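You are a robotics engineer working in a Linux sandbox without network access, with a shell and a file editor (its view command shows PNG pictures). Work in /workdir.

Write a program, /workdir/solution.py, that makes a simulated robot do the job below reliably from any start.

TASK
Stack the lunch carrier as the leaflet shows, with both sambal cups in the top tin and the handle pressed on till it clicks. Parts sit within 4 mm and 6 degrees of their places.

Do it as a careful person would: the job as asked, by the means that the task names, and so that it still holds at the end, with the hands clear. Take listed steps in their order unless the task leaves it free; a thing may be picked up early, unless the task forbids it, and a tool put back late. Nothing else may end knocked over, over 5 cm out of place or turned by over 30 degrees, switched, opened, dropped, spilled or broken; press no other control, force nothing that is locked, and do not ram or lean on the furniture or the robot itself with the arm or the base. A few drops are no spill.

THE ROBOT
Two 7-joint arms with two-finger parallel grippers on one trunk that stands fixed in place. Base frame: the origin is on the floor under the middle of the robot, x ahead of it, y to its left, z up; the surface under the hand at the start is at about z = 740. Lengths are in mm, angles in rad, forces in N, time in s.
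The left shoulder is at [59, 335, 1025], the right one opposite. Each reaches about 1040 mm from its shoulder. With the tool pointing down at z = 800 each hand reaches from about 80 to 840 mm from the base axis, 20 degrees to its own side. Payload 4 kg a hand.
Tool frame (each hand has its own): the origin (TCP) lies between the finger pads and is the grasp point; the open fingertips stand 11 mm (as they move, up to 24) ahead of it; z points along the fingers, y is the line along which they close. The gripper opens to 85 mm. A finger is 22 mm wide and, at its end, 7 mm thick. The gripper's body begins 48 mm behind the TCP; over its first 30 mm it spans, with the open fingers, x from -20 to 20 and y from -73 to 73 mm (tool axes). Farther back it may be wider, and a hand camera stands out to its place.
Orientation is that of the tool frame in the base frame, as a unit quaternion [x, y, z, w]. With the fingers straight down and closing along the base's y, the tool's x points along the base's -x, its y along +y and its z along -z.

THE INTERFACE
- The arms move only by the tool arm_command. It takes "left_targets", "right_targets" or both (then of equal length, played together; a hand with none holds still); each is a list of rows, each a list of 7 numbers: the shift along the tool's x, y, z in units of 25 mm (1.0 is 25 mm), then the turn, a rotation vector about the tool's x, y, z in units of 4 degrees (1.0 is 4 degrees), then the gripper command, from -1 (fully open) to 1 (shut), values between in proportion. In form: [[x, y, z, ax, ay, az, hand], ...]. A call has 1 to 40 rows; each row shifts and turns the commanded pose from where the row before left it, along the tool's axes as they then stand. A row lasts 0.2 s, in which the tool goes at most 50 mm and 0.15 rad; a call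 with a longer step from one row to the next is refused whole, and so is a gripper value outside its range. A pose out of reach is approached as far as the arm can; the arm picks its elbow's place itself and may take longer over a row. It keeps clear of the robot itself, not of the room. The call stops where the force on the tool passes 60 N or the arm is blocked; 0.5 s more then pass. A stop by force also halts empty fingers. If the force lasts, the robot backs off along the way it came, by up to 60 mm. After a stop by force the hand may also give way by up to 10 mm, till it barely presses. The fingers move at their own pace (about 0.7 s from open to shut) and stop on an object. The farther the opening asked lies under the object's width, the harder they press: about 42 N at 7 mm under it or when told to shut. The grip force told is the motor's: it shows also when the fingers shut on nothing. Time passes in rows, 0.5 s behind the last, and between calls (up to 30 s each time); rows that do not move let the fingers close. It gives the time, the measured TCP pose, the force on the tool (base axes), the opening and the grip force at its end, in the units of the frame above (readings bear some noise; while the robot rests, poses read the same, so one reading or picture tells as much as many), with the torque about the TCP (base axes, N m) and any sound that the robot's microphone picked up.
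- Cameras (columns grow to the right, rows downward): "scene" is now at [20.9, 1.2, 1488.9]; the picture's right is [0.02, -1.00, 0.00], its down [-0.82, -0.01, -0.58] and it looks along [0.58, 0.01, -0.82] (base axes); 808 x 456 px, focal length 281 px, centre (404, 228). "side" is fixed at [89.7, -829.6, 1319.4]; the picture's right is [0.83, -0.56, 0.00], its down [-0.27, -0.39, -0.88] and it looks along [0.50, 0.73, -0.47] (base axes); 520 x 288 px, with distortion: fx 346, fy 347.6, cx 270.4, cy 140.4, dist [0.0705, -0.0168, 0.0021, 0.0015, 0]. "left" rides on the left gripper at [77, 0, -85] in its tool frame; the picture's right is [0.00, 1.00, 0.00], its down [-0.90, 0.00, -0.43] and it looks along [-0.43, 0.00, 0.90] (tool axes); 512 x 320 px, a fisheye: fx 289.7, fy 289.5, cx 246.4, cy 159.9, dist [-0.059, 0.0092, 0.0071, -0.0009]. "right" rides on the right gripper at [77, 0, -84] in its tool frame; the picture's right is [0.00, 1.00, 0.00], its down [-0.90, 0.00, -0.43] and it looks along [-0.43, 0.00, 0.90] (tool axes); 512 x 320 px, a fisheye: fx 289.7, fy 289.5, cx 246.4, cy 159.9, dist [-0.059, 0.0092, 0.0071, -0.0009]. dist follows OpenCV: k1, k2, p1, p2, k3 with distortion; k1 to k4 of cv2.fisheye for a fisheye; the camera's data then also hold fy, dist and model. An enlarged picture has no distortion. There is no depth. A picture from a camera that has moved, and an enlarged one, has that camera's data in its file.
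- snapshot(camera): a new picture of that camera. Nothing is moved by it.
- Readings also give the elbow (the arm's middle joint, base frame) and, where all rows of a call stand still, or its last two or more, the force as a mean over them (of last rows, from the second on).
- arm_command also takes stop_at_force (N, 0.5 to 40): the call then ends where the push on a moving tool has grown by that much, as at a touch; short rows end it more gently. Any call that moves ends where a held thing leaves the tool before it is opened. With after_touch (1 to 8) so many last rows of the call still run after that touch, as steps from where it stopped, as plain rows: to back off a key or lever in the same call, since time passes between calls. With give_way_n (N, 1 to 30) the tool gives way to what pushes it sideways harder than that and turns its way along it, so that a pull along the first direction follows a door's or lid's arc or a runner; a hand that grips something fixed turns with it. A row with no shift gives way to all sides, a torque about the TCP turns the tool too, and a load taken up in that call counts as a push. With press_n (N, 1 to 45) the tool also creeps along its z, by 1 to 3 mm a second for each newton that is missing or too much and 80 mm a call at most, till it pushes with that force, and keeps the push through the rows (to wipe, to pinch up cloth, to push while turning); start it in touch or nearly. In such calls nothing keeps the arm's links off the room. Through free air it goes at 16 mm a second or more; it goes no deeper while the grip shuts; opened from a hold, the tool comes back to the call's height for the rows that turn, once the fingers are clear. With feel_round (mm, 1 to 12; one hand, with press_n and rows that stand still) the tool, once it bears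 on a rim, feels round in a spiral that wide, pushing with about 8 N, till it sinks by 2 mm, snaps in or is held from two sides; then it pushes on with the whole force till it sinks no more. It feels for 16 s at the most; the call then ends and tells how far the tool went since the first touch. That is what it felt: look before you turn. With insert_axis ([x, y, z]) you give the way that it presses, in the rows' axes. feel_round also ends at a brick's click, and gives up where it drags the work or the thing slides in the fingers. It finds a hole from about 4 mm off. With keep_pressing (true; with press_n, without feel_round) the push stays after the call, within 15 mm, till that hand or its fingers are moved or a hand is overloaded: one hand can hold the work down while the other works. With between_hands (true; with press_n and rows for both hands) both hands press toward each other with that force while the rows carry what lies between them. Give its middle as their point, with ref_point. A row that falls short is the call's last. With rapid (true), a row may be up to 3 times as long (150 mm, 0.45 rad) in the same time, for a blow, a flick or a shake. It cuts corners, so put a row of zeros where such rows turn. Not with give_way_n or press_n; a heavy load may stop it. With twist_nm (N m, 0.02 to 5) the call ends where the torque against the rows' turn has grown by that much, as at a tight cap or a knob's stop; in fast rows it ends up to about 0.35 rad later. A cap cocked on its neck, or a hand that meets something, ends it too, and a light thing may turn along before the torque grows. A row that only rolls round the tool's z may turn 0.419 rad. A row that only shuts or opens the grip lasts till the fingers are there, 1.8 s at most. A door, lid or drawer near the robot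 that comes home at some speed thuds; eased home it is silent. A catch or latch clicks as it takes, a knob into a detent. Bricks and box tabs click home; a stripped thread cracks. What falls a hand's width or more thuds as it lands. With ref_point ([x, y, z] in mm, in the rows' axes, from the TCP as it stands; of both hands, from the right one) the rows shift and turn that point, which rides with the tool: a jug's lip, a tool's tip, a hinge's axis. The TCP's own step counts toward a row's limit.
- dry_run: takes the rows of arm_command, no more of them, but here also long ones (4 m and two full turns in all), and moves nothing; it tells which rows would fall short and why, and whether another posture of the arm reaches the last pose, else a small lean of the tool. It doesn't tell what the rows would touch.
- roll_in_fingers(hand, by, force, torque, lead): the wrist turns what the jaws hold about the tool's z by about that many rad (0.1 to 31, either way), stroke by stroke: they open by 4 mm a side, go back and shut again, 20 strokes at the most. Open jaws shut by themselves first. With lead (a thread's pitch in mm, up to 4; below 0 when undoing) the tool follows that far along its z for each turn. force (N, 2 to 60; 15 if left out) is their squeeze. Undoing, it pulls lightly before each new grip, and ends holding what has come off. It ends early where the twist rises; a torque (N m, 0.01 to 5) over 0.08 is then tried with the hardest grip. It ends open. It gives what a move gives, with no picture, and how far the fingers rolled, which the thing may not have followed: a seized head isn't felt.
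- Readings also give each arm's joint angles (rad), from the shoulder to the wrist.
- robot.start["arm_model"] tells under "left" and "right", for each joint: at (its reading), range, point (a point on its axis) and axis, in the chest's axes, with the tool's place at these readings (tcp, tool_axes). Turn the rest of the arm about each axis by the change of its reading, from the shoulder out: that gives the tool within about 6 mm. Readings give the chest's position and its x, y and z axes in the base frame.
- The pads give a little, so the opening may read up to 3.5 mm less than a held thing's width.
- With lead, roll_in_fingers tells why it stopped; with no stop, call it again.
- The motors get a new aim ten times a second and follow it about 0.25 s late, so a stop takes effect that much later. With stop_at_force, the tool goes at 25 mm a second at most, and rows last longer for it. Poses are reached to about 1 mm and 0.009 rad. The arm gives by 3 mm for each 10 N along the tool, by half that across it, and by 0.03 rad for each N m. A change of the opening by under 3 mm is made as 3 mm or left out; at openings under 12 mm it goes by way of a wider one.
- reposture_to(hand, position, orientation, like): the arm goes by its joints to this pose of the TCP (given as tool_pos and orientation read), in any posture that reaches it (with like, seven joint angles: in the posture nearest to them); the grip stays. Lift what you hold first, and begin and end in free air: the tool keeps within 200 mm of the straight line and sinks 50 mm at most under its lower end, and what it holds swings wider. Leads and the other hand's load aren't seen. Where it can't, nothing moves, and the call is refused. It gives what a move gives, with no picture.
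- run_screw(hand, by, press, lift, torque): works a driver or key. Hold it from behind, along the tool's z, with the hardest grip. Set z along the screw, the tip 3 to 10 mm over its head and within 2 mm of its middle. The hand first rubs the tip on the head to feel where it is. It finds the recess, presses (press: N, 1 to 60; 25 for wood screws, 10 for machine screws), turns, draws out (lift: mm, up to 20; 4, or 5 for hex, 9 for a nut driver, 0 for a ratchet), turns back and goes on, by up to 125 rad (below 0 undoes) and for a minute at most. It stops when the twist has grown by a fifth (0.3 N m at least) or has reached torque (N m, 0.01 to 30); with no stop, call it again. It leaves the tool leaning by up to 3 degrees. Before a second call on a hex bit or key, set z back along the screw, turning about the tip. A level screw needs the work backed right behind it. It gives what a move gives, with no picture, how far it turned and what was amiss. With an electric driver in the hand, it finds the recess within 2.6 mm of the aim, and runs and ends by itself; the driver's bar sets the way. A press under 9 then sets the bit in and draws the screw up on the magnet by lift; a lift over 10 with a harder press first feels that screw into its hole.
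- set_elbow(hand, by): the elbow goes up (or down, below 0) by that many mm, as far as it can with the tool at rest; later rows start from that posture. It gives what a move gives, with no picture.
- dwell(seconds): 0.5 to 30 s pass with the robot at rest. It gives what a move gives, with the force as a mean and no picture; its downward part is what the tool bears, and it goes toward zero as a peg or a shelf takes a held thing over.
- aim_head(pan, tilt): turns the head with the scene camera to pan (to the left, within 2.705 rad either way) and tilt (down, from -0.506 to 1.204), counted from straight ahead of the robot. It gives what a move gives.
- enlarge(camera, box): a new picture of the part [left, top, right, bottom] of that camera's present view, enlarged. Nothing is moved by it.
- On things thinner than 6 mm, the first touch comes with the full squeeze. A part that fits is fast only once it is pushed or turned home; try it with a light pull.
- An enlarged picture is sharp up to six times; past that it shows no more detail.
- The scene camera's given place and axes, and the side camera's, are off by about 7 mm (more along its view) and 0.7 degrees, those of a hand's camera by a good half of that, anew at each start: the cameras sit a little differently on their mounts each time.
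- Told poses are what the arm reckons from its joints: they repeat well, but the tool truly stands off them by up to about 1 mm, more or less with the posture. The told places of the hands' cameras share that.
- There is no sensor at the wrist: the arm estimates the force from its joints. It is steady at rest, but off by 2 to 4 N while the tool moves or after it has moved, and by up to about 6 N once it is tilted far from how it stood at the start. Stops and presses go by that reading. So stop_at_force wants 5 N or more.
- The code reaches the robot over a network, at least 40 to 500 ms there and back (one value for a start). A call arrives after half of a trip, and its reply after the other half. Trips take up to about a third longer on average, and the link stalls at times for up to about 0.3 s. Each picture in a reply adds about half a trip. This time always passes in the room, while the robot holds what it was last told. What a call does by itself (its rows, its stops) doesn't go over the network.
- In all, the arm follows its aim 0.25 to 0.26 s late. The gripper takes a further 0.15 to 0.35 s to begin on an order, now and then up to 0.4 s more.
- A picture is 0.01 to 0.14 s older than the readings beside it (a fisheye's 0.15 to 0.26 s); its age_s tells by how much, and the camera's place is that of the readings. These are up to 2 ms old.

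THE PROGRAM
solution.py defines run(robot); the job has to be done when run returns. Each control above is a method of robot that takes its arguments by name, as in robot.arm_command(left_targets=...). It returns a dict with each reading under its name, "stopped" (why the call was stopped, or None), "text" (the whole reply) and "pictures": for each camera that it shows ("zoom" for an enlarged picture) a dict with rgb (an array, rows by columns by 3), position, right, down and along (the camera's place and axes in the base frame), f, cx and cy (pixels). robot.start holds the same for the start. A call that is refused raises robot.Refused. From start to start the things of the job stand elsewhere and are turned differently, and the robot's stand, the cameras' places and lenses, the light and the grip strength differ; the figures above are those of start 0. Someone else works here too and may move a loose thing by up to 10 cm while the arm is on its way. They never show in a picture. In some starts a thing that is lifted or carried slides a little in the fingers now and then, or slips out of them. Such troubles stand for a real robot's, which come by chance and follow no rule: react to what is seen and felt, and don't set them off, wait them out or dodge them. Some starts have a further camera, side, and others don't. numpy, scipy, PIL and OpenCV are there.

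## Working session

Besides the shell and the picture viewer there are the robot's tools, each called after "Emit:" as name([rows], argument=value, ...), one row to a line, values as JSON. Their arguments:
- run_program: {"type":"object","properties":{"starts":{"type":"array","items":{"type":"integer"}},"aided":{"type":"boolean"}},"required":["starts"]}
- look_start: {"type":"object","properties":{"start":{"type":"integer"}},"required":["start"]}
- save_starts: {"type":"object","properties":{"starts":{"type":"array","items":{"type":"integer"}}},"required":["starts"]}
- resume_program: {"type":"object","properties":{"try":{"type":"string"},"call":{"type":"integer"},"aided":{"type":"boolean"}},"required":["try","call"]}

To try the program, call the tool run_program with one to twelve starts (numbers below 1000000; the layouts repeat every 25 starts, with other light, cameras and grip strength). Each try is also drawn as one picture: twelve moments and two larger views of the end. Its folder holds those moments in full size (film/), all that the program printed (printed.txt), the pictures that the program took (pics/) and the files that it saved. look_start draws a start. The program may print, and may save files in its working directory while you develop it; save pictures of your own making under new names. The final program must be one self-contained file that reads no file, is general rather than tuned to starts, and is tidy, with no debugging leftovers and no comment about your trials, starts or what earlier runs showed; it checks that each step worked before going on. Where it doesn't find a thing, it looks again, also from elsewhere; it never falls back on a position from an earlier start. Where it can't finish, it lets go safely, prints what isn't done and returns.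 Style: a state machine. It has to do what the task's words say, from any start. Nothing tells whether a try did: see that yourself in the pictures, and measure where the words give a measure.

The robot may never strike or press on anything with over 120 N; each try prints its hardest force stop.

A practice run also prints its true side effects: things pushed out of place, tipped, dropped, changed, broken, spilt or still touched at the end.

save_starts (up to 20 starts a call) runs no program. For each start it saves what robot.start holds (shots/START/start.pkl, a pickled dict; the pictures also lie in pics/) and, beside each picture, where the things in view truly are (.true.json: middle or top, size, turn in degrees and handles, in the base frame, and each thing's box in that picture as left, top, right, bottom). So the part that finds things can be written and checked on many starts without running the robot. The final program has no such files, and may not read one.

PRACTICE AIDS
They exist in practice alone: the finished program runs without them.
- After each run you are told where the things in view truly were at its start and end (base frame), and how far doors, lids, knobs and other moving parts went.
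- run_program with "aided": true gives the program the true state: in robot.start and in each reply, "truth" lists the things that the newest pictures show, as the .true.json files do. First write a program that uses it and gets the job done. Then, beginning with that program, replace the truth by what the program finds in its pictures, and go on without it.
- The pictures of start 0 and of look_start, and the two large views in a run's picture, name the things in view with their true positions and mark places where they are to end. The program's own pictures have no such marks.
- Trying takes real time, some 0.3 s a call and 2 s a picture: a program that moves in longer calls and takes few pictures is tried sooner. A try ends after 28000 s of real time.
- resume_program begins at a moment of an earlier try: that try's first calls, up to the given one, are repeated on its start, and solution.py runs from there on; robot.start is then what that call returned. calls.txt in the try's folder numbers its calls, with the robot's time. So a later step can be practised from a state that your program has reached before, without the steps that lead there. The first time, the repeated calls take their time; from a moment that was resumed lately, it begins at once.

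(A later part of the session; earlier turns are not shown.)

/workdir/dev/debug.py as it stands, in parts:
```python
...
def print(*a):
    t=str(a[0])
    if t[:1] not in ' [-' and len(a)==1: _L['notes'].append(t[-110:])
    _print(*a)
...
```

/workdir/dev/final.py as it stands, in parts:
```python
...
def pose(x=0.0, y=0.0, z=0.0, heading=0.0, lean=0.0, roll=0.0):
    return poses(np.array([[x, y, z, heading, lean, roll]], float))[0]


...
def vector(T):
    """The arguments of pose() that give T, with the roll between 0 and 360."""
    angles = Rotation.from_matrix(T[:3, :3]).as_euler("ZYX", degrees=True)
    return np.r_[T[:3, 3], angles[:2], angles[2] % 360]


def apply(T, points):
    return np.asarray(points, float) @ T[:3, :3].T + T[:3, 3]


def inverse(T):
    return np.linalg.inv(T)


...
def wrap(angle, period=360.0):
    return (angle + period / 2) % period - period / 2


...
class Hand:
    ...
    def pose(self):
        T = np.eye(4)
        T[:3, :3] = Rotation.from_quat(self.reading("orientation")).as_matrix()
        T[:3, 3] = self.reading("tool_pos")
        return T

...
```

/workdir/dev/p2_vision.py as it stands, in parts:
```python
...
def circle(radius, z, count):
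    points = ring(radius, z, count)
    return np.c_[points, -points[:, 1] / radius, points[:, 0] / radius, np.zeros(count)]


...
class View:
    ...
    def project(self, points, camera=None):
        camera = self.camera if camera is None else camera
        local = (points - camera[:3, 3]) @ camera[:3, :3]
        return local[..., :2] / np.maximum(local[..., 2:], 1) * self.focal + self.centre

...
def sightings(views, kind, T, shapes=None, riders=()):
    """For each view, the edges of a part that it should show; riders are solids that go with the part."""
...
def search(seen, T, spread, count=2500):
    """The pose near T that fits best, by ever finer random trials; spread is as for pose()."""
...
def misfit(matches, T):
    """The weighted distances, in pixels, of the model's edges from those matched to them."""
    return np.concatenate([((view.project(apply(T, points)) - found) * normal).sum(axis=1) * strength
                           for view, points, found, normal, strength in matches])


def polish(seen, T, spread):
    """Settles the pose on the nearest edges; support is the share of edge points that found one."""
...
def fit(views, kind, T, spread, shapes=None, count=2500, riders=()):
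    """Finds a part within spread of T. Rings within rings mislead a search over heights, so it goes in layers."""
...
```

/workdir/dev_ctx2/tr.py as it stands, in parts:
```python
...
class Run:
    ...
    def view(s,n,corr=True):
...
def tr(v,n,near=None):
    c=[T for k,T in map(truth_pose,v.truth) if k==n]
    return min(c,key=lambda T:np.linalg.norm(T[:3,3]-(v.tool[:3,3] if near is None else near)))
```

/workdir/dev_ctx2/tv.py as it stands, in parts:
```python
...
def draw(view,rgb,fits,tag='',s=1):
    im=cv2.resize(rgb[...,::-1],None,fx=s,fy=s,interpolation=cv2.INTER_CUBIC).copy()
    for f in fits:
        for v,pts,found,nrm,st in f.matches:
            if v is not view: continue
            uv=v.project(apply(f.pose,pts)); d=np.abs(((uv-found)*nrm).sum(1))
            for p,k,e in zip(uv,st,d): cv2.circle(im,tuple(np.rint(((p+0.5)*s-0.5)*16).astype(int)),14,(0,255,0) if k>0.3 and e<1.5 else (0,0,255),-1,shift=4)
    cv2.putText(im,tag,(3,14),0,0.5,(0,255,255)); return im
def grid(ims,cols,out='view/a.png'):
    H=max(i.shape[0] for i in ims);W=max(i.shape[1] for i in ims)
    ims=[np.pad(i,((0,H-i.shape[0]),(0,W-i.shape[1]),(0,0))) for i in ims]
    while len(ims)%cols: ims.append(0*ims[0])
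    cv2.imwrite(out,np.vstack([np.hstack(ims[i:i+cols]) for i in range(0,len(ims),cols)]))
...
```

Emit:
run_program(starts=[10,21,16,11,3,7], aided=true)

```text
start 10: the program ran to its end; ended at 702 s after 289 calls; force stops 0; side effects: none; picture: runs/012_start10/film.png
truly, at the start (base frame, mm): lunch carrier frame middle [704.0, -54.0, 863.0], turned 98.0 degrees; green lunch tin middle [655.0, -226.0, 763.0], turned 175.0 degrees; yellow lunch tin middle [547.0, 360.0, 763.0], turned 95.0 degrees; blue lunch tin middle [474.0, -211.0, 763.0], turned 107.0 degrees; pink lunch tin middle [706.0, 109.0, 763.0], turned -177.0 degrees; cream lunch tin middle [515.0, 178.0, 763.0], turned -100.0 degrees; sambal cup middle [762.0, -486.0, 753.0], turned 130.0 degrees; sambal cup middle [659.0, -440.0, 753.0], turned 119.0 degrees; lunch carrier lid middle [485.0, -408.0, 756.0], turned 104.0 degrees; lunch carrier handle middle [690.0, 319.0, 749.0], turned 91.0 degrees
truly, at the end (base frame, mm): lunch carrier frame middle [667.0, -56.0, 863.0], turned 78.0 degrees; green lunch tin middle [667.0, -54.0, 767.0], turned 78.0 degrees; yellow lunch tin middle [667.0, -54.0, 809.0], turned 78.0 degrees; blue lunch tin middle [667.0, -55.0, 851.0], turned 78.0 degrees; pink lunch tin middle [668.0, -56.0, 893.0], turned 78.0 degrees; cream lunch tin middle [667.0, -57.0, 935.0], turned -102.0 degrees; sambal cup middle [661.0, -84.0, 932.0], turned -152.0 degrees; sambal cup middle [673.0, -27.0, 932.0], turned 151.0 degrees; lunch carrier lid middle [666.0, -57.0, 968.0], turned -29.0 degrees; lunch carrier handle middle [667.0, -56.0, 1003.0], turned 78.0 degrees
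669s #280] handle seat
      off [ 0.1 -0.9  1.9  0.1 -0.   0.1] F [ 2.8 -4.6  7.1] w 15.5
[672s #281] handle press
      heard snap
      off [ 0.2 -1.6  0.8  0.  -0.  -0.6] F [ 2.2 -4.1  6. ] w 15.5
[686s #284] handle release
[690s #286] handle inspect
      fit#287 handle s3 sup 0.80 d [ 0.3 -0.4  0.5  0.7 -0.1 -1.3] err [1.6 0.8 0.5] -0.1
[690s #287] None finish
The lunch carrier is stacked and its handle has clicked.
------------------------------------------------------------------------------------------------------------------------------------------------------------------------------------------------------------------------------------------------------------------------------------------------------------------------------------------------------------------------------------------------------------------------------------------------------------------------------------------------------------------------------------------------------------------------------------------------------------------------------------------------------------------------------------------------------------------------------------------------------------------------------------------------------------------------------------------------------------------------------------------------------------------------------------------------------------------------------------------------------------------------------------------------------------------------------------------------------------------------------------------------------------------------------------------------------------------------------------------------------------------------------------------------------------------------------------------------------------------------------------------------------------------------------------------------------------------------------------------------------------------------------------------------------------------------------------------------------------------------------------------------------------------------------------------------------------------------------------------------------------------------------------------------------------------------------------------------------------------------------------------------------------------------------------------------------------------------------------------------------------------------------------------------------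--------------------------
t 702 calls 289
The lunch carrier is stacked and its handle has clicked.

start 21: the program ran to its end; ended at 647 s after 270 calls; force stops 0; side effects: none; picture: runs/012_start21/film.png
truly, at the start (base frame, mm): lunch carrier frame middle [463.0, 0.0, 863.0], turned 88.0 degrees; green lunch tin middle [649.0, -101.0, 763.0], turned 81.0 degrees; yellow lunch tin middle [444.0, 402.0, 763.0], turned 131.0 degrees; blue lunch tin middle [458.0, -233.0, 763.0], turned -87.0 degrees; pink lunch tin middle [774.0, 319.0, 763.0], turned 82.0 degrees; cream lunch tin middle [431.0, 192.0, 763.0], turned -146.0 degrees; sambal cup middle [614.0, -347.0, 753.0], turned 96.0 degrees; sambal cup middle [615.0, -439.0, 753.0], turned 100.0 degrees; lunch carrier lid middle [439.0, -465.0, 756.0], turned -84.0 degrees; lunch carrier handle middle [603.0, 310.0, 749.0], turned 102.0 degrees
truly, at the end (base frame, mm): lunch carrier frame middle [513.0, -75.0, 863.0], turned 87.0 degrees; green lunch tin middle [513.0, -75.0, 767.0], turned 87.0 degrees; yellow lunch tin middle [513.0, -76.0, 809.0], turned 87.0 degrees; blue lunch tin middle [513.0, -75.0, 851.0], turned -94.0 degrees; pink lunch tin middle [512.0, -75.0, 893.0], turned 87.0 degrees; cream lunch tin middle [514.0, -76.0, 935.0], turned -93.0 degrees; sambal cup middle [512.0, -105.0, 932.0], turned 137.0 degrees; sambal cup middle [516.0, -47.0, 932.0], turned 142.0 degrees; lunch carrier lid middle [514.0, -76.0, 968.0], turned 3.0 degrees; lunch carrier handle middle [513.0, -75.0, 1003.0], turned 86.0 degrees
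0.2] F [ 0.4 -2.6  3. ] w 15.6
[615s #262] handle press
      heard snap
      off [-0.5  0.4  2.2  0.1 -0.2 -0.1] F [ 2.7 -4.2 -0.9] w 15.6
[629s #265] handle release
[633s #267] handle inspect
      fit#268 handle s3 sup 0.85 d [-1.1  0.6  1.5 -0.4 -0.  -1.2] err [-0.4 -1.   1.5] 0.2
[633s #268] None finish
The lunch carrier is stacked and its handle has clicked.
--------------------------------------------------------------------------------------------------------------------------------------------------------------------------------------------------------------------------------------------------------------------------------------------------------------------------------------------------------------------------------------------------------------------------------------------------------------------------------------------------------------------------------------------------------------------------------------------------------------------------------------------------------------------------------------------------------------------------------------------------------------------------------------------------------------------------------------------------------------------------------------------------------------------------------------------------------------------------------------------------------------------------------------------------------------------------------------------------------------------------------------------------------------------------------------------------------------------------------------------------------------------------------------------------------------------------------------------------------------------------------------------------------------------------------------------------------------------------------------------------------------------------------------------------------------------------------------------------------------------------------------------------------------------------------------------------------------------------------------------------------------------------------------------------------------------------------------------------------------------------------------------------------------------------------------------------------------------------------------------------------------------------------------------------------------------------------
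t 647 calls 270
green, measure: the carrier is not where it was last seen
The lunch carrier is stacked and its handle has clicked.

start 16: the program ran to its end; ended at 675 s after 328 calls; force stops 0; side effects: none; picture: runs/012_start16/film.png
truly, at the start (base frame, mm): lunch carrier frame middle [687.0, 76.0, 863.0], turned -112.0 degrees; green lunch tin middle [698.0, -137.0, 763.0], turned -5.0 degrees; yellow lunch tin middle [449.0, 499.0, 763.0], turned -111.0 degrees; blue lunch tin middle [517.0, -162.0, 763.0], turned 115.0 degrees; pink lunch tin middle [448.0, 55.0, 763.0], turned -106.0 degrees; cream lunch tin middle [503.0, 298.0, 763.0], turned 100.0 degrees; sambal cup middle [836.0, -363.0, 753.0], turned 180.0 degrees; sambal cup middle [512.0, -398.0, 753.0], turned 61.0 degrees; lunch carrier lid middle [619.0, -331.0, 756.0], turned -180.0 degrees; lunch carrier handle middle [717.0, 435.0, 749.0], turned -32.0 degrees
truly, at the end (base frame, mm): lunch carrier frame middle [659.0, 95.0, 863.0], turned -109.0 degrees; green lunch tin middle [658.0, 96.0, 767.0], turned 71.0 degrees; yellow lunch tin middle [659.0, 95.0, 809.0], turned -109.0 degrees; blue lunch tin middle [659.0, 95.0, 851.0], turned 72.0 degrees; pink lunch tin middle [659.0, 94.0, 893.0], turned -108.0 degrees; cream lunch tin middle [660.0, 95.0, 935.0], turned 72.0 degrees; sambal cup middle [650.0, 68.0, 932.0], turned -153.0 degrees; sambal cup middle [669.0, 123.0, 932.0], turned 42.0 degrees; lunch carrier lid middle [658.0, 94.0, 968.0], turned -124.0 degrees; lunch carrier handle middle [659.0, 95.0, 1003.0], turned 72.0 degrees
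#320] handle press
      heard snap
      off [ 0.1  0.2  1.3  0.1  0.3 -0.4] F [-1.4  0.2 -3.6] w 16.0
[664s #324] handle release
[668s #326] handle inspect
      fit#327 handle s3 sup 0.87 d [ 0.2  0.5  1.1  0.5 -0.4 -1. ] err [ 0.5 -0.2  1.1] 0.1
[668s #327] None finish
The lunch carrier is stacked and its handle has clicked.
--------------------------------------------------------------------------------------------------------------------------------------------------------------------------------------------------------------------------------------------------------------------------------------------------------------------------------------------------------------------------------------------------------------------------------------------------------------------------------------------------------------------------------------------------------------------------------------------------------------------------------------------------------------------------------------------------------------------------------------------------------------------------------------------------------------------------------------------------------------------------------------------------------------------------------------------------------------------------------------------------------------------------------------------------------------------------------------------------------------------------------------------------------------------------------------------------------------------------------------------------------------------------------------------------------------------------------------------------------------------------------------------------------------------------------------------------------------------------------------------------------------------------------------------------------------------------------------------------------------------------------------------------------------------------------------------------------------------------------------------------------------------------------------------------------------------------------------------------------------------------------------------------------------------------------------------------------------------------------------------------------------------------------------------------------------------------------
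t 675 calls 328
cup 2, look: it is not where it was last seen
handle, thread: it does not go over the uprights
The lunch carrier is stacked and its handle has clicked.

start 11: the program ran to its end; ended at 706 s after 310 calls; force stops 0; side effects: none; picture: runs/012_start11/film.png
truly, at the start (base frame, mm): lunch carrier frame middle [620.0, -22.0, 863.0], turned -114.0 degrees; green lunch tin middle [700.0, -210.0, 763.0], turned -83.0 degrees; yellow lunch tin middle [568.0, 454.0, 763.0], turned -131.0 degrees; blue lunch tin middle [484.0, -230.0, 763.0], turned -170.0 degrees; pink lunch tin middle [685.0, 196.0, 763.0], turned 80.0 degrees; cream lunch tin middle [512.0, 255.0, 763.0], turned 77.0 degrees; sambal cup middle [779.0, -375.0, 753.0], turned 130.0 degrees; sambal cup middle [617.0, -533.0, 753.0], turned 109.0 degrees; lunch carrier lid middle [552.0, -409.0, 756.0], turned -73.0 degrees; lunch carrier handle middle [802.0, 410.0, 749.0], turned 79.0 degrees
truly, at the end (base frame, mm): lunch carrier frame middle [620.0, -22.0, 863.0], turned -114.0 degrees; green lunch tin middle [620.0, -22.0, 767.0], turned -114.0 degrees; yellow lunch tin middle [620.0, -23.0, 809.0], turned -114.0 degrees; blue lunch tin middle [620.0, -21.0, 851.0], turned 67.0 degrees; pink lunch tin middle [620.0, -22.0, 893.0], turned 67.0 degrees; cream lunch tin middle [621.0, -22.0, 935.0], turned 66.0 degrees; sambal cup middle [609.0, -47.0, 932.0], turned -164.0 degrees; sambal cup middle [632.0, 3.0, 932.0], turned 85.0 degrees; lunch carrier lid middle [623.0, -22.0, 968.0], turned 171.0 degrees; lunch carrier handle middle [620.0, -22.0, 1003.0], turned 66.0 degrees
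.2 -0.2 -0.  -0.7] F [5.  0.4 4. ] w 15.7
[688s #305] handle release
[692s #307] handle inspect
      fit#308 handle s3 sup 0.90 d [-0.1 -0.4 -0.6  0.1 -0.3 -0.9] err [ 1.1 -0.9 -0.6] -0.0
[692s #308] None finish
The lunch carrier is stacked and its handle has clicked.
--------------------------------------------------------------------------------------------------------------------------------------------------------------------------------------------------------------------------------------------------------------------------------------------------------------------------------------------------------------------------------------------------------------------------------------------------------------------------------------------------------------------------------------------------------------------------------------------------------------------------------------------------------------------------------------------------------------------------------------------------------------------------------------------------------------------------------------------------------------------------------------------------------------------------------------------------------------------------------------------------------------------------------------------------------------------------------------------------------------------------------------------------------------------------------------------------------------------------------------------------------------------------------------------------------------------------------------------------------------------------------------------------------------------------------------------------------------------------------------------------------------------------------------------------------------------------------------------------------------------------------------------------------------------------------------------------------------------------------------------------------------------------------------------------------------------------------------------------------------------------------------------------------------------------------------------------------------------------------------------------------------------------------------------------------------------------------
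t 706 calls 310
pink, look: it is not where it was last seen
arm was stopped in row 6 (left hand): the held thing left the tool; the commanded pose is now the measured one
The lunch carrier is stacked and its handle has clicked.

start 3: the program ran to its end; ended at 721 s after 323 calls; force stops 0; side effects: none; picture: runs/012_start3/film.png
truly, at the start (base frame, mm): lunch carrier frame middle [640.0, 56.0, 863.0], turned 24.0 degrees; green lunch tin middle [601.0, -132.0, 763.0], turned -90.0 degrees; yellow lunch tin middle [469.0, 465.0, 763.0], turned -51.0 degrees; blue lunch tin middle [436.0, -65.0, 763.0], turned 113.0 degrees; pink lunch tin middle [585.0, 259.0, 763.0], turned 115.0 degrees; cream lunch tin middle [415.0, 226.0, 763.0], turned 83.0 degrees; sambal cup middle [728.0, -220.0, 753.0], turned 139.0 degrees; sambal cup middle [444.0, -252.0, 753.0], turned -81.0 degrees; lunch carrier lid middle [497.0, -402.0, 756.0], turned 104.0 degrees; lunch carrier handle middle [653.0, 491.0, 749.0], turned 114.0 degrees
truly, at the end (base frame, mm): lunch carrier frame middle [639.0, 56.0, 863.0], turned 24.0 degrees; green lunch tin middle [640.0, 57.0, 767.0], turned -156.0 degrees; yellow lunch tin middle [639.0, 57.0, 809.0], turned -155.0 degrees; blue lunch tin middle [640.0, 56.0, 851.0], turned 24.0 degrees; pink lunch tin middle [639.0, 56.0, 893.0], turned 25.0 degrees; cream lunch tin middle [640.0, 55.0, 935.0], turned 24.0 degrees; sambal cup middle [615.0, 43.0, 932.0], turned 118.0 degrees; sambal cup middle [668.0, 68.0, 932.0], turned -13.0 degrees; lunch carrier lid middle [640.0, 57.0, 968.0], turned 156.0 degrees; lunch carrier handle middle [639.0, 56.0, 1003.0], turned 24.0 degrees
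5] F [ 0.8 -0.1  6. ] w 15.7
[706s #318] handle release
[710s #320] handle inspect
      fit#321 handle s3 sup 0.86 d [-0.8  0.   0.3  0.2 -0.1 -0.9] err [ 0.4 -0.7  0.3] -0.0
[710s #321] None finish
The lunch carrier is stacked and its handle has clicked.
--------------------------------------------------------------------------------------------------------------------------------------------------------------------------------------------------------------------------------------------------------------------------------------------------------------------------------------------------------------------------------------------------------------------------------------------------------------------------------------------------------------------------------------------------------------------------------------------------------------------------------------------------------------------------------------------------------------------------------------------------------------------------------------------------------------------------------------------------------------------------------------------------------------------------------------------------------------------------------------------------------------------------------------------------------------------------------------------------------------------------------------------------------------------------------------------------------------------------------------------------------------------------------------------------------------------------------------------------------------------------------------------------------------------------------------------------------------------------------------------------------------------------------------------------------------------------------------------------------------------------------------------------------------------------------------------------------------------------------------------------------------------------------------------------------------------------------------------------------------------------------------------------------------------------------------------------------------------------------------------------------------------------------------------------------------------------------
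t 721 calls 323
green, align: the carrier is not where it was last seen
green, align: the carrier is not where it was last seen
lid, inspect: it sits 3.2 mm and 4 degrees off its place
The lunch carrier is stacked and its handle has clicked.

start 7: the program ran to its end; ended at 632 s after 303 calls; force stops 0; side effects: none; picture: runs/012_start7/film.png
truly, at the start (base frame, mm): lunch carrier frame middle [615.0, 114.0, 863.0], turned -89.0 degrees; green lunch tin middle [658.0, -127.0, 763.0], turned 87.0 degrees; yellow lunch tin middle [450.0, 519.0, 763.0], turned -92.0 degrees; blue lunch tin middle [459.0, -144.0, 763.0], turned -32.0 degrees; pink lunch tin middle [613.0, 306.0, 763.0], turned 55.0 degrees; cream lunch tin middle [400.0, 159.0, 763.0], turned -41.0 degrees; sambal cup middle [640.0, -435.0, 753.0], turned -88.0 degrees; sambal cup middle [838.0, -216.0, 753.0], turned 159.0 degrees; lunch carrier lid middle [485.0, -385.0, 756.0], turned -177.0 degrees; lunch carrier handle middle [658.0, 512.0, 749.0], turned -168.0 degrees
truly, at the end (base frame, mm): lunch carrier frame middle [614.0, 114.0, 863.0], turned -90.0 degrees; green lunch tin middle [614.0, 114.0, 767.0], turned 91.0 degrees; yellow lunch tin middle [615.0, 113.0, 809.0], turned -89.0 degrees; blue lunch tin middle [615.0, 113.0, 851.0], turned -90.0 degrees; pink lunch tin middle [614.0, 115.0, 893.0], turned 91.0 degrees; cream lunch tin middle [615.0, 114.0, 935.0], turned -90.0 degrees; sambal cup middle [616.0, 86.0, 932.0], turned -80.0 degrees; sambal cup middle [616.0, 144.0, 932.0], turned -117.0 degrees; lunch carrier lid middle [616.0, 113.0, 968.0], turned 17.0 degrees; lunch carrier handle middle [614.0, 114.0, 1003.0], turned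 91.0 degrees
8s #294] handle seat
      off [ 0.1 -0.9  1.7  0.2  0.1 -0.4] F [ 2.2 -0.2  5.8] w 15.5
[600s #295] handle press
      heard snap
      off [ 0.2 -1.4  0.2  0.2  0.1 -0.9] F [ 4.4 -1.5  4.7] w 16.0
[614s #298] handle release
[618s #300] handle inspect
      fit#301 handle s3 sup 0.86 d [-0.1 -0.4 -0.1  0.7  0.2 -0.9] err [ 1.6 -0.6 -0.1] 0.4
[618s #301] None finish
The lunch carrier is stacked and its handle has clicked.
----------------------------------------------------------------------------------------------------------------------------------------------------------------------------------------------------------------------------------------------------------------------------------------------------------------------------------------------------------------------------------------------------------------------------------------------------------------------------------------------------------------------------------------------------------------------------------------------------------------------------------------------------------------------------------------------------------------------------------------------------------------------------------------------------------------------------------------------------------------------------------------------------------------------------------------------------------------------------------------------------------------------------------------------------------------------------------------------------------------------------------------------------------------------------------------------------------------------------------------------------------------------------------------------------------------------------------------------------------------------------------------------------------------------------------------------------------------------------------------------------------------------------------------------------------------------------------------------------------------------------------------------------------------------------------------------------------------------------------------------------------------------------------------------------------------------------------------------------------------------------------------------------------------------------------------------------------------------------------------------------------------------------------------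----------------------------------------
t 632 calls 303
The lunch carrier is stacked and its handle has clicked.
```

```bash
cd /workdir && cat > dev/sec.py <<'E'
import sys,re
# sec.py RUN regex : print sections whose header matches
on=False
for l in open(f'runs/{sys.argv[1]}/printed.txt'):
    if l.startswith('---'): break
    if l.startswith('['): on=bool(re.search(sys.argv[2],l))
    if on: print(re.sub(' +',' ',l.rstrip())[:150])
E
python3 dev/sec.py 012_start11 'lid (align|seat|inspect)'; python3 dev/sec.py 012_start3 '(lid|cup .) (align|seat|inspect)|green (align|measure)';  python3 dev/sec.py 012_start16 'handle (align|thread|seat)'
```

```text
[524s #233] lid align
 fit#235 lid s2.0 sup 0.81 d [-0.4 1.1 0.4 0. 0.1 -0.4] err [ 0.9 0.6 -0.1] 0.0
 fit#235 lid s4.0 sup 0.81 d [-0.4 1.1 0.4 -0. 0.1 -0.4] err [ 0.9 0.6 -0.1] 0.0
 fit#235 lid s10.0 sup 0.82 d [-0.4 1.1 0.4 0. 0.1 -0.4] err [ 0.9 0.6 -0.1] 0.0
 fit#235 lid s18.0 sup 0.81 d [-0.4 1.1 0.4 -0. 0.1 -0.4] err [ 1. 0.6 -0.1] 0.0
 fit#235 tin s4 sup 0.94 d [ 0.4 -0.2 0.4 0. 0. 0. ] err [0.6 0.7 0.4] -0.4
 off [ 0.3 0.4 46.7 0.3 -0.1 -0.1] F [ 1.3 0.9 -2.2] w 22.1
[531s #238] lid seat
 off [-0.3 -0.6 0.1 0.3 0. -0.1] F [ 0. -0.6 1.8] w 22.1
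[540s #243] lid inspect
 fit#245 lid s5 sup 0.97 d [ 0.5 -1.8 -0.2 0. 0. 0. ] err [ 0.4 0.4 -0.2] 0.0
 fit#245 frame s3 sup 0.70 d [ 0.3 1.7 0. -0.1 0. 0. ] err [1. 0.7 0.5] -0.1
 fit#245 lid s3 sup 0.96 d [-0.3 -1.7 -0.3 -0. -0.1 0.2] err [ 0.4 0.4 -0.3] 0.0
[56s #20] green measure
 fit#23 frame s5 sup 0.85 d [ 3.8 -1.4 -0.3 0.2 0. 0. ] err [-0.6 0.6 0.2] -0.7
 fit#23 frame s3 sup 0.63 d [0. 0.2 0. 0.1 0. 0. ] err [-0.7 0.8 0.5] -0.6
 scene [ 1.1 -1.48 -6.63 -0.26 -0.01 0.13]
[104s #36] green align
 fit#38 tin s2 sup 0.93 d [-0.8 1. 0.1 0.1 -0.2 -0.1] err [-1.2 0.3 -0.6] -0.5
 fit#38 frame s4 sup 0.57 d [-0.7 0.4 0.4 0. 0. 0. ] err [-1.4 0.9 0.9] -0.6
green, align: the carrier is not where it was last seen
[109s #41] green measure
 fit#43 frame s5 sup 0.83 d [-0.6 0.2 -0.8 -0.2 0. 0. ] err [-1.1 0.3 -0.3] -0.5
 fit#43 frame s3 sup 0.54 d [ 0. 0.1 0. -0. 0. 0. ] err [-1.1 0.5 0.5] -0.6
 scene [ 1.1 -1.48 -6.63 -0.26 -0.01 0.13]
[131s #45] green align
 fit#47 tin s2 sup 0.94 d [ 0.4 -0.4 0.1 -0.1 0.1 0.2] err [-0.8 -0.1 -0.6] 0.3
 fit#47 frame s4 sup 0.58 d [0. 0.5 0.8 0. 0. 0. ] err [-1.2 0.9 1.3] -0.6
green, align: the carrier is not where it was last seen
[137s #50] green measure
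 fit#52 frame s5 sup 0.83 d [-0.4 0.3 -0.3 -0.2 0. 0. ] err [-1. 0.5 0.2] -0.6
 fit#52 frame s3 sup 0.60 d [-0.1 0. 0. -0. 0. 0. ] err [-1.1 0.5 0.5] -0.6
 scene [ 1.1 -1.48 -6.63 -0.26 -0.01 0.13]
[202s #73] green align
 fit#75 tin s2 sup 0.96 d [-0.6 -0.4 -0.4 0.2 -0. -0.1] err [ 0.1 -0.2 -0.8] -0.2
 fit#75 frame s4 sup 0.68 d [ 0.8 0.1 -0.3 0. 0. 0. ] err [-0.4 0.9 0.2] -0.6
 fit#75 frame s3 sup 0.60 d [0.2 0.2 0. 0. 0. 0. ] err [-0.3 1.1 0.5] -0.6
 off [ 0.1 -0.6 -104.9 0. -0.1 -0.2] F [-0.3 0.7 -3.1] w 4.1
[492s #215] cup 1 align
 fit#216 cup s2.0 sup 0.83 d [ 1. 0.1 0.4 -0. -0.1 -0.1] err [-0.8 -0.7 -0.8] 0.0
 fit#216 cup s4.0 sup 0.83 d [ 1. -0. 0.5 0. -0.1 0.2] err [-0.8 -0.8 -0.8] 0.0
 fit#216 cup s10.0 sup 0.84 d [ 1. 0.2 0.4 -0. -0. -0.5] err [-0.9 -0.6 -0.8] 0.0
 fit#216 cup s18.0 sup 0.85 d [ 1. 0. 0.4 0. -0. 0.1] err [-0.8 -0.8 -0.8] 0.0
 fit#216 tin s4 sup 0.97 d [-0.1 0.2 -0.3 0. 0. 0. ] err [-0.8 0.7 -0.3] -0.5
 off [-0.1 -0.3 55.6 -0.1 -0.2 0.1] F [ 0.2 0.4 -0.3] w 42.9
[494s #217] cup 1 seat
 off [ 0.3 -0.2 -0.5 -0.1 -0.2 -0.1] F [0.8 0.6 2.6] w 42.9
[505s #224] cup 1 inspect
 fit#226 tin s5 sup 0.93 d [-0.1 -0.1 -0.3 0.2 0. 0. ] err [-0.9 0.5 -0.3] -0.3
 fit#226 frame s3 sup 0.73 d [-0.8 -0. 0. -0. 0. 0. ] err [-0.3 -0. 0.5] -0.1
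 fit#226 cup s3 sup 1.00 d [ 1. -0.1 -0.7 -0. 0.5 0.8] err [-0.4 -0.5 -0.2] 0.0
[540s #239] cup 2 align
 fit#240 cup s2.0 sup 0.85 d [-0.1 -0.4 0.2 -0. -0.2 -0.2] err [-0.6 -0.2 -0.9] 0.0
 fit#240 cup s4.0 sup 0.85 d [-0.1 -0.5 0.1 -0. -0. 0.1] err [-0.6 -0.3 -1.1] 0.0
 fit#240 cup s10.0 sup 0.86 d [-0.1 -0.6 0.1 0. 0.2 0.7] err [-0.5 -0.3 -1. ] 0.0
 fit#240 cup s18.0 sup 0.85 d [-0.1 -0.5 0. -0. 0.1 0.1] err [-0.6 -0.3 -1.1] 0.0
 fit#240 tin s4 sup 0.94 d [-0.1 -0.7 -1.1 0. 0. 0. ] err [-0.7 -0.1 -1.1] -0.3
 off [ 0.4 0.1 55.4 0.1 0. 0.1] F [-1.1 -2.6 -0.6] w 42.4
[542s #241] cup 2 seat
 off [ 0.1 -0.6 -1.2 0. -0. -0.1] F [-1.2 -0.4 0.7] w 42.4
[551s #246] cup 2 inspect
 fit#248 tin s5 sup 1.00 d [ 0. 0.5 -0.8 -0. 0. 0. ] err [-0.9 0.4 -0.8] -0.3
 fit#248 frame s3 sup 0.73 d [ 0.5 -0.2 0. -0.1 0. 0. ] err [ 0.3 -0.1 0.5] -0.2
 fit#248 cup s3 sup 1.00 d [ 0.5 -0.7 -0.8 -0. -0.5 0.8] err [-0.6 0.3 -0.3] 0.0
[590s #262] lid align
 fit#264 lid s2.0 sup 0.65 d [ 0.8 -0.1 0. -0. 0.1 0.1] err [-0.8 0.3 0.4] -0.0
 fit#264 lid s4.0 sup 0.65 d [ 0.8 -0.1 0. -0. 0.1 0.1] err [-0.8 0.3 0.4] -0.0
 fit#264 lid s10.0 sup 0.67 d [ 0.9 -0.1 0. 0. -0. 0.1] err [-0.9 0.3 0.4] -0.0
 fit#264 lid s18.0 sup 0.65 d [ 0.8 -0.1 0. 0. 0.1 0.1] err [-0.8 0.3 0.4] -0.0
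 fit#264 tin s4 sup 0.65 d [-0.3 0.7 -0.6 0. 0. 0. ] err [-1.4 0.9 -0.6] -0.3
 off [ 0.2 -0.2 46.9 0.2 0. 0. ] F [-0.1 0.1 -0.6] w 21.6
[594s #265] lid seat
 off [ 0.2 0. -0.1 0.2 0.1 -0. ] F [-2.2 0.6 2.7] w 21.6
[604s #270] lid inspect
 fit#272 lid s5 sup 0.71 d [-1.6 -1.5 -0.8 0. 0. 0. ] err [-1.2 0.9 -0.8] 0.0
 fit#272 frame s3 sup 0.69 d [1.3 1.7 0. 0.1 0. 0. ] err [-0.6 0.5 0.5] -0.1
 fit#272 lid s3 sup 0.73 d [-1.3 -1.7 -0.8 0. 0.1 0.2] err [-1.3 0.9 -0.8] 0.0
 fit#272 lid s10 sup 0.96 d [-1.4 -1.8 -2.2 -0.1 4. 0.4] err [-1.3 0.7 -2.2] 0.0
lid, inspect: it sits 3.2 mm and 4 degrees off its place
[636s #285] lid align
 fit#287 lid s2.0 sup 0.71 d [ 0.2 -0.1 0.4 0. 0.2 0. ] err [ 0.8 0. -0. ] 0.0
 fit#287 lid s4.0 sup 0.71 d [ 0.2 -0.1 0.4 0. 0.2 0. ] err [ 0.8 0. -0. ] 0.0
 fit#287 lid s10.0 sup 0.71 d [ 0.2 -0.1 0.4 0. 0.2 0. ] err [ 0.8 0. -0. ] 0.0
 fit#287 lid s18.0 sup 0.71 d [ 0.2 -0.1 0.4 0. 0.2 -0. ] err [ 0.8 0. -0. ] 0.0
 fit#287 tin s4 sup 0.84 d [ 0.7 -1. -0. 0. 0. 0. ] err [ 0.3 0.4 -0. ] -0.2
 off [-0.2 -0.2 46.9 -0.2 -0.3 0.1] F [0.4 0.5 0.5] w 21.9
[641s #288] lid seat
 off [ 0.1 0.1 -0.3 -0.1 0.1 -0.1] F [-1.3 1.1 3. ] w 21.9
[650s #293] lid inspect
 fit#295 lid s5 sup 0.86 d [ 0.2 0.8 -0.3 0. 0. 0. ] err [ 0.2 0.2 -0.3] 0.0
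 fit#295 frame s3 sup 0.70 d [-0.1 -0.6 0. -0.2 0. 0. ] err [0.5 0.1 0.5] -0.3
 fit#295 lid s3 sup 0.86 d [ 0.1 0.6 -0.3 -0. 0. -0.1] err [ 0.2 0.2 -0.3] 0.0
[588s #277] handle align
 fit#279 handle s2.0 sup 0.95 d [ 1.4 -0.4 -0.1 2.9 -0.7 -0.1] err [ 3. -0.8 0.7] 3.4
 fit#279 lid s4 sup 0.74 d [ 1.3 -0.5 1.5 0. 0. 0. ] err [0.7 0.3 1.5] 0.0
 fit#279 frame s4 sup 0.77 d [ 1.7 -0.6 -0.5 0. 0. 0. ] err [0.3 0.8 0. ] 0.7
 off [-0.2 0.5 30. 0.1 -0.2 0.1] F [-0.1 2.1 -0.4] w 16.0
[589s #280] handle thread
 fit#285 handle s2.0 sup 0.86 d [-0.4 0.5 0. -0.8 0.3 0.3] err [ 2.5 -0.5 1. ] 2.8
 off [-0.1 0.6 30.6 0.3 -0.1 -0.1] F [-0.1 1.1 0.1] w 16.0
[600s #288] handle align
 fit#290 handle s2.0 sup 0.96 d [ 0.2 -0.6 0. 0.7 -0.2 -0.1] err [ 3.3 -1.1 0.6] 3.7
 fit#290 lid s4 sup 0.76 d [-0.7 -0.1 1.8 0. 0. 0. ] err [ 0.8 -0. 1.8] 0.0
 fit#290 frame s4 sup 0.71 d [-0.7 -0.5 -2.9 0. 0. 0. ] err [ 0.6 -0. -2.4] 0.7
 off [ 0.3 0.4 29.7 -0.3 0. -0. ] F [-1.3 0.7 -0.3] w 16.0
[601s #291] handle thread
 fit#295 handle s2.0 sup 0.93 d [-0.4 0. 0.2 -0.4 0.1 0.3] err [ 2.5 -0.6 1.2] 3.4
 off [ 0.4 0.1 30. -0.3 -0.1 0.1] F [ 0.1 0.5 -1.5] w 16.0
[610s #298] handle align
 fit#300 handle s2.0 sup 0.94 d [ 0.4 0. -0.1 0.4 -0.1 -0.1] err [ 2.7 -1.3 0.9] 3.8
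 fit#300 lid s4 sup 0.69 d [0.4 1.6 2.4 0. 0. 0. ] err [-0.2 0.8 2.4] 0.0
 fit#300 frame s4 sup 0.76 d [-0. -0.9 1.2 0. 0. 0. ] err [ 1.5 -0.4 1.7] 0.7
 off [-0.3 0.8 30.6 0.2 0.3 -0.2] F [ 0.8 0.4 -0.2] w 16.0
[612s #301] handle thread
 fit#306 handle s2.0 sup 0.91 d [-0.3 0.2 0. -0.4 -0. 0.1] err [ 3.1 -1.2 1.4] 3.3
handle, thread: it does not go over the uprights
[635s #311] handle align
 fit#313 handle s2.0 sup 0.87 d [ 0.6 3.6 -0.1 0.6 1. 0.1] err [ 1.2 -0.4 1.3] 0.4
 fit#313 lid s4 sup 0.72 d [-0.3 1.4 2.2 0. 0. 0. ] err [ 0.7 -0.3 2.2] 0.0
 fit#313 frame s4 sup 0.71 d [-0.1 -0.5 -4. 0. 0. 0. ] err [ 1.9 -0.6 -3.5] 0.7
 off [-0. 0.3 30.8 -0.3 -0.1 -0.1] F [ 0.5 1.5 -1.2] w 15.6
[638s #316] handle thread
 fit#319 handle s2.0 sup 0.86 d [ 0.1 -0.5 0.1 0.2 -0.1 0.1] err [ 0.8 -0.2 1.1] 0.0
 off [ 0.5 -0.2 9. 0.2 0.2 0.2] F [-0.1 2.3 -1.2] w 15.6
[642s #319] handle seat
 off [ 0.1 0.4 2.6 0.1 0.2 -0.6] F [-3. 1.4 1.8] w 15.6
```

```bash
cd /workdir && cat > dev/t17.py <<'E'
exec(open('dev/tr.py').read())
R=Run('runs/012_start16'); vs=[R.view(278),R.view(279)]; T=tr(vs[0],'handle')
print([t for t in vs[0].truth if 'handle' in t['name']])
ims=[]
for h,y in ((0,0),(3.4,-3)):
    P=T@pose(0,y,1,h); seen=sightings(vs,'handle',P); f=polish(seen,P,(2,2,2,2,1.5,2)); f=polish(sightings(vs,'handle',f.pose),f.pose,(2,2,2,2,1.5,2)); print(f.support,wrap(vector(inverse(T)@f.pose)).round(1), np.sum(np.log1p((misfit(f.matches,f.pose)/.8)**2)))
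    ims.append(draw(vs[0],vs[0].rgb,[f],'',2)[100:1000,:800])
grid(ims,2)
E
python3 dev/t17.py
```

```text
[{'name': 'lunch carrier handle', 'centre': [655.0, 97.0, 1033.0], 'size': [147.0, 20.0, 64.0], 'yaw': 71.0, 'tilt': 1, 'foot_top_z': [1000.0, 1066.0]}]
0.8626373626373627 [ 0.3 -1.9  0.9  1.4  0.  -0.1] 83.45863002507552
0.9408602150537635 [ 0.2 -3.1  0.7  3.5 -0.5 -0.3] 63.34428429047075
```

View /workdir/view/a.png

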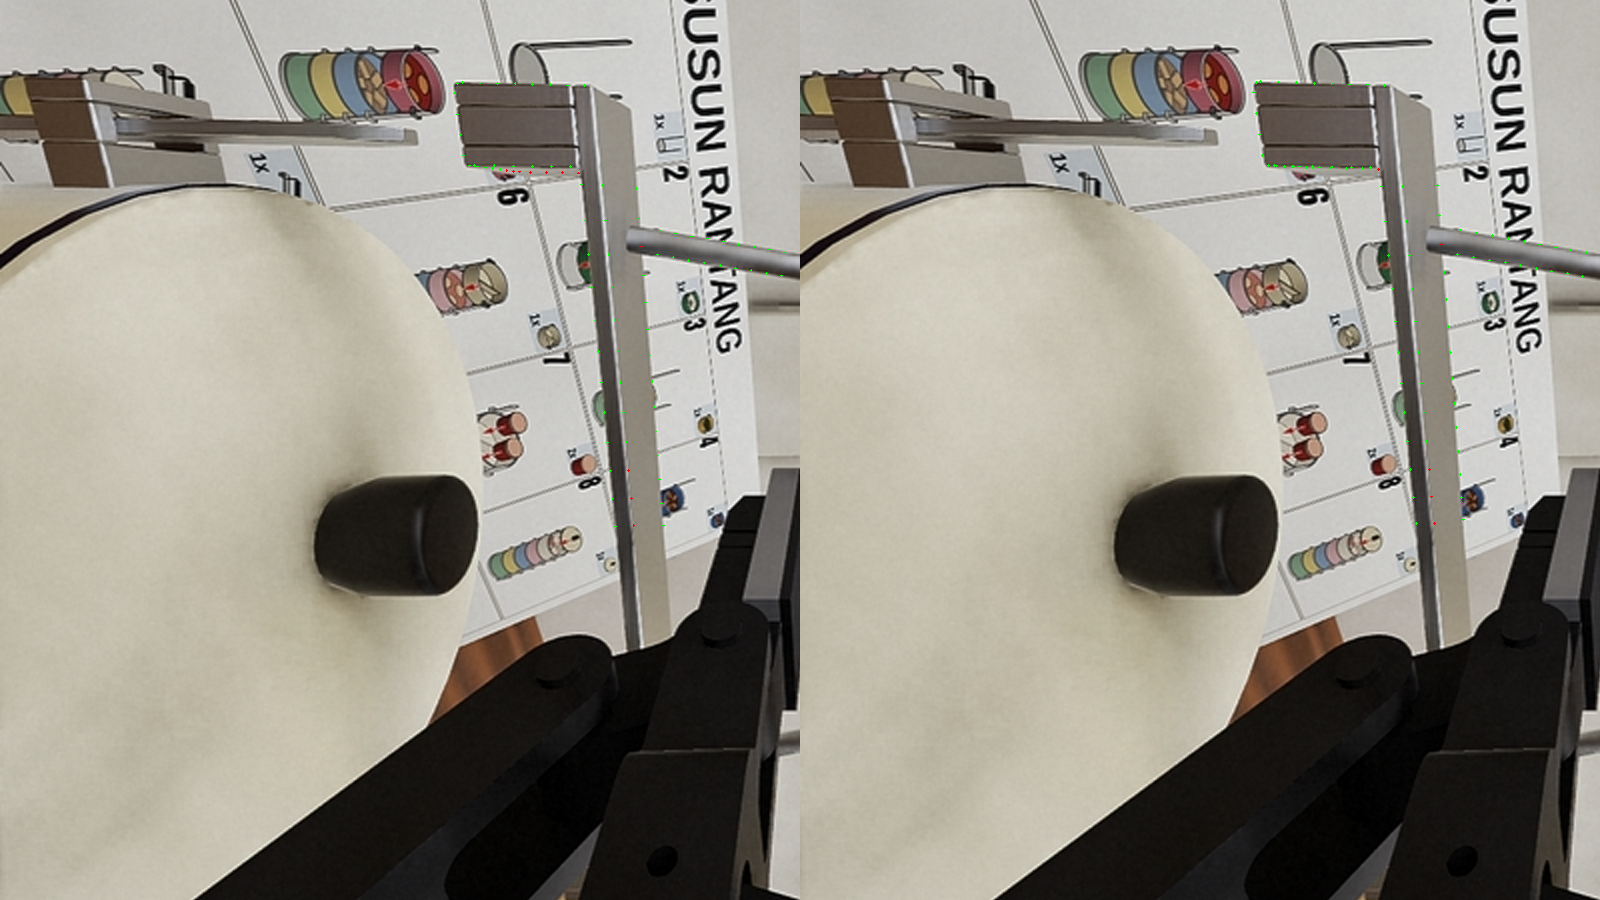

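```bash
cd /workdir && grep -A3 "handle look" runs/012_start{16,7}/printed.txt | grep fit | cut -c1-140; cat > dev/t17.py <<'E'
exec(open('dev/tr.py').read())
ims=[]
R=Run('runs/012_start16'); v=R.view(278); ims.append(cv2.resize(v.rgb[150:512,330:512,::-1],None,fx=2,fy=2,interpolation=cv2.INTER_CUBIC))
R=Run('runs/011_start19'); v=R.view(335); ims.append(cv2.resize(v.rgb[150:512,20:202,::-1],None,fx=2,fy=2,interpolation=cv2.INTER_CUBIC))
# rectified plan view in the handle's plane y=0
R=Run('runs/011_start21'); v=R.view(378); f=fit([v],'handle',tr(v,'handle'),(4,1,4,0,4,0)); print(f.support, apply(inverse(f.pose),v.camera[:3,3]))
xs,zs=np.meshgrid(np.arange(-60,60,1/8),np.arange(12,-42,-1/8)); P=np.stack([xs,0*xs,zs],-1); px=v.project(apply(f.pose,P)).astype(np.float32)
im=cv2.remap(v.rgb[...,::-1].copy(),px[...,0],px[...,1],cv2.INTER_CUBIC); im=(255*(im/255.)**.6).astype(np.uint8)
for x in range(-60,60,5):
    for z in range(-40,12,5): cv2.circle(im,(int((x+60)*8),int((12-z)*8)),1,(0,255,0) if x%10==0 and z%10==0 else (255,255,0),-1)
cv2.imwrite('view/a.png',np.hstack([(255*(np.hstack(ims)/255.)**.6).astype(np.uint8),np.pad(im,((0,724-im.shape[0]),(0,0),(0,0)))]))
E
python3 dev/t17.py
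```

```text
runs/012_start16/printed.txt-      fit#268 handle s14 sup 0.91 d [-1.2 -1.1 -0.4  0.  -0.3  0. ] err [-0.4 -0.6 -0.9] -0.2
runs/012_start16/printed.txt-      fit#270 handle s4 sup 0.95 d [ 0.2 -1.2 -0.4  0.  -0.2  0. ] err [-0.  -0.3 -1. ] -0.4
runs/012_start7/printed.txt-      fit#271 handle s14 sup 0.80 d [ 2.4 -0.9 -0.5  0.   0.4  0. ] err [-1.  -0.8 -0.6] 0.7
runs/012_start7/printed.txt-      fit#273 handle s4 sup 0.90 d [ 0.  -0.5 -0.   0.   0.1  0. ] err [-1.1 -0.9 -0.3] 0.8
0.9096045197740112 [ 31.07555258 212.12848993 -25.40832766]
```

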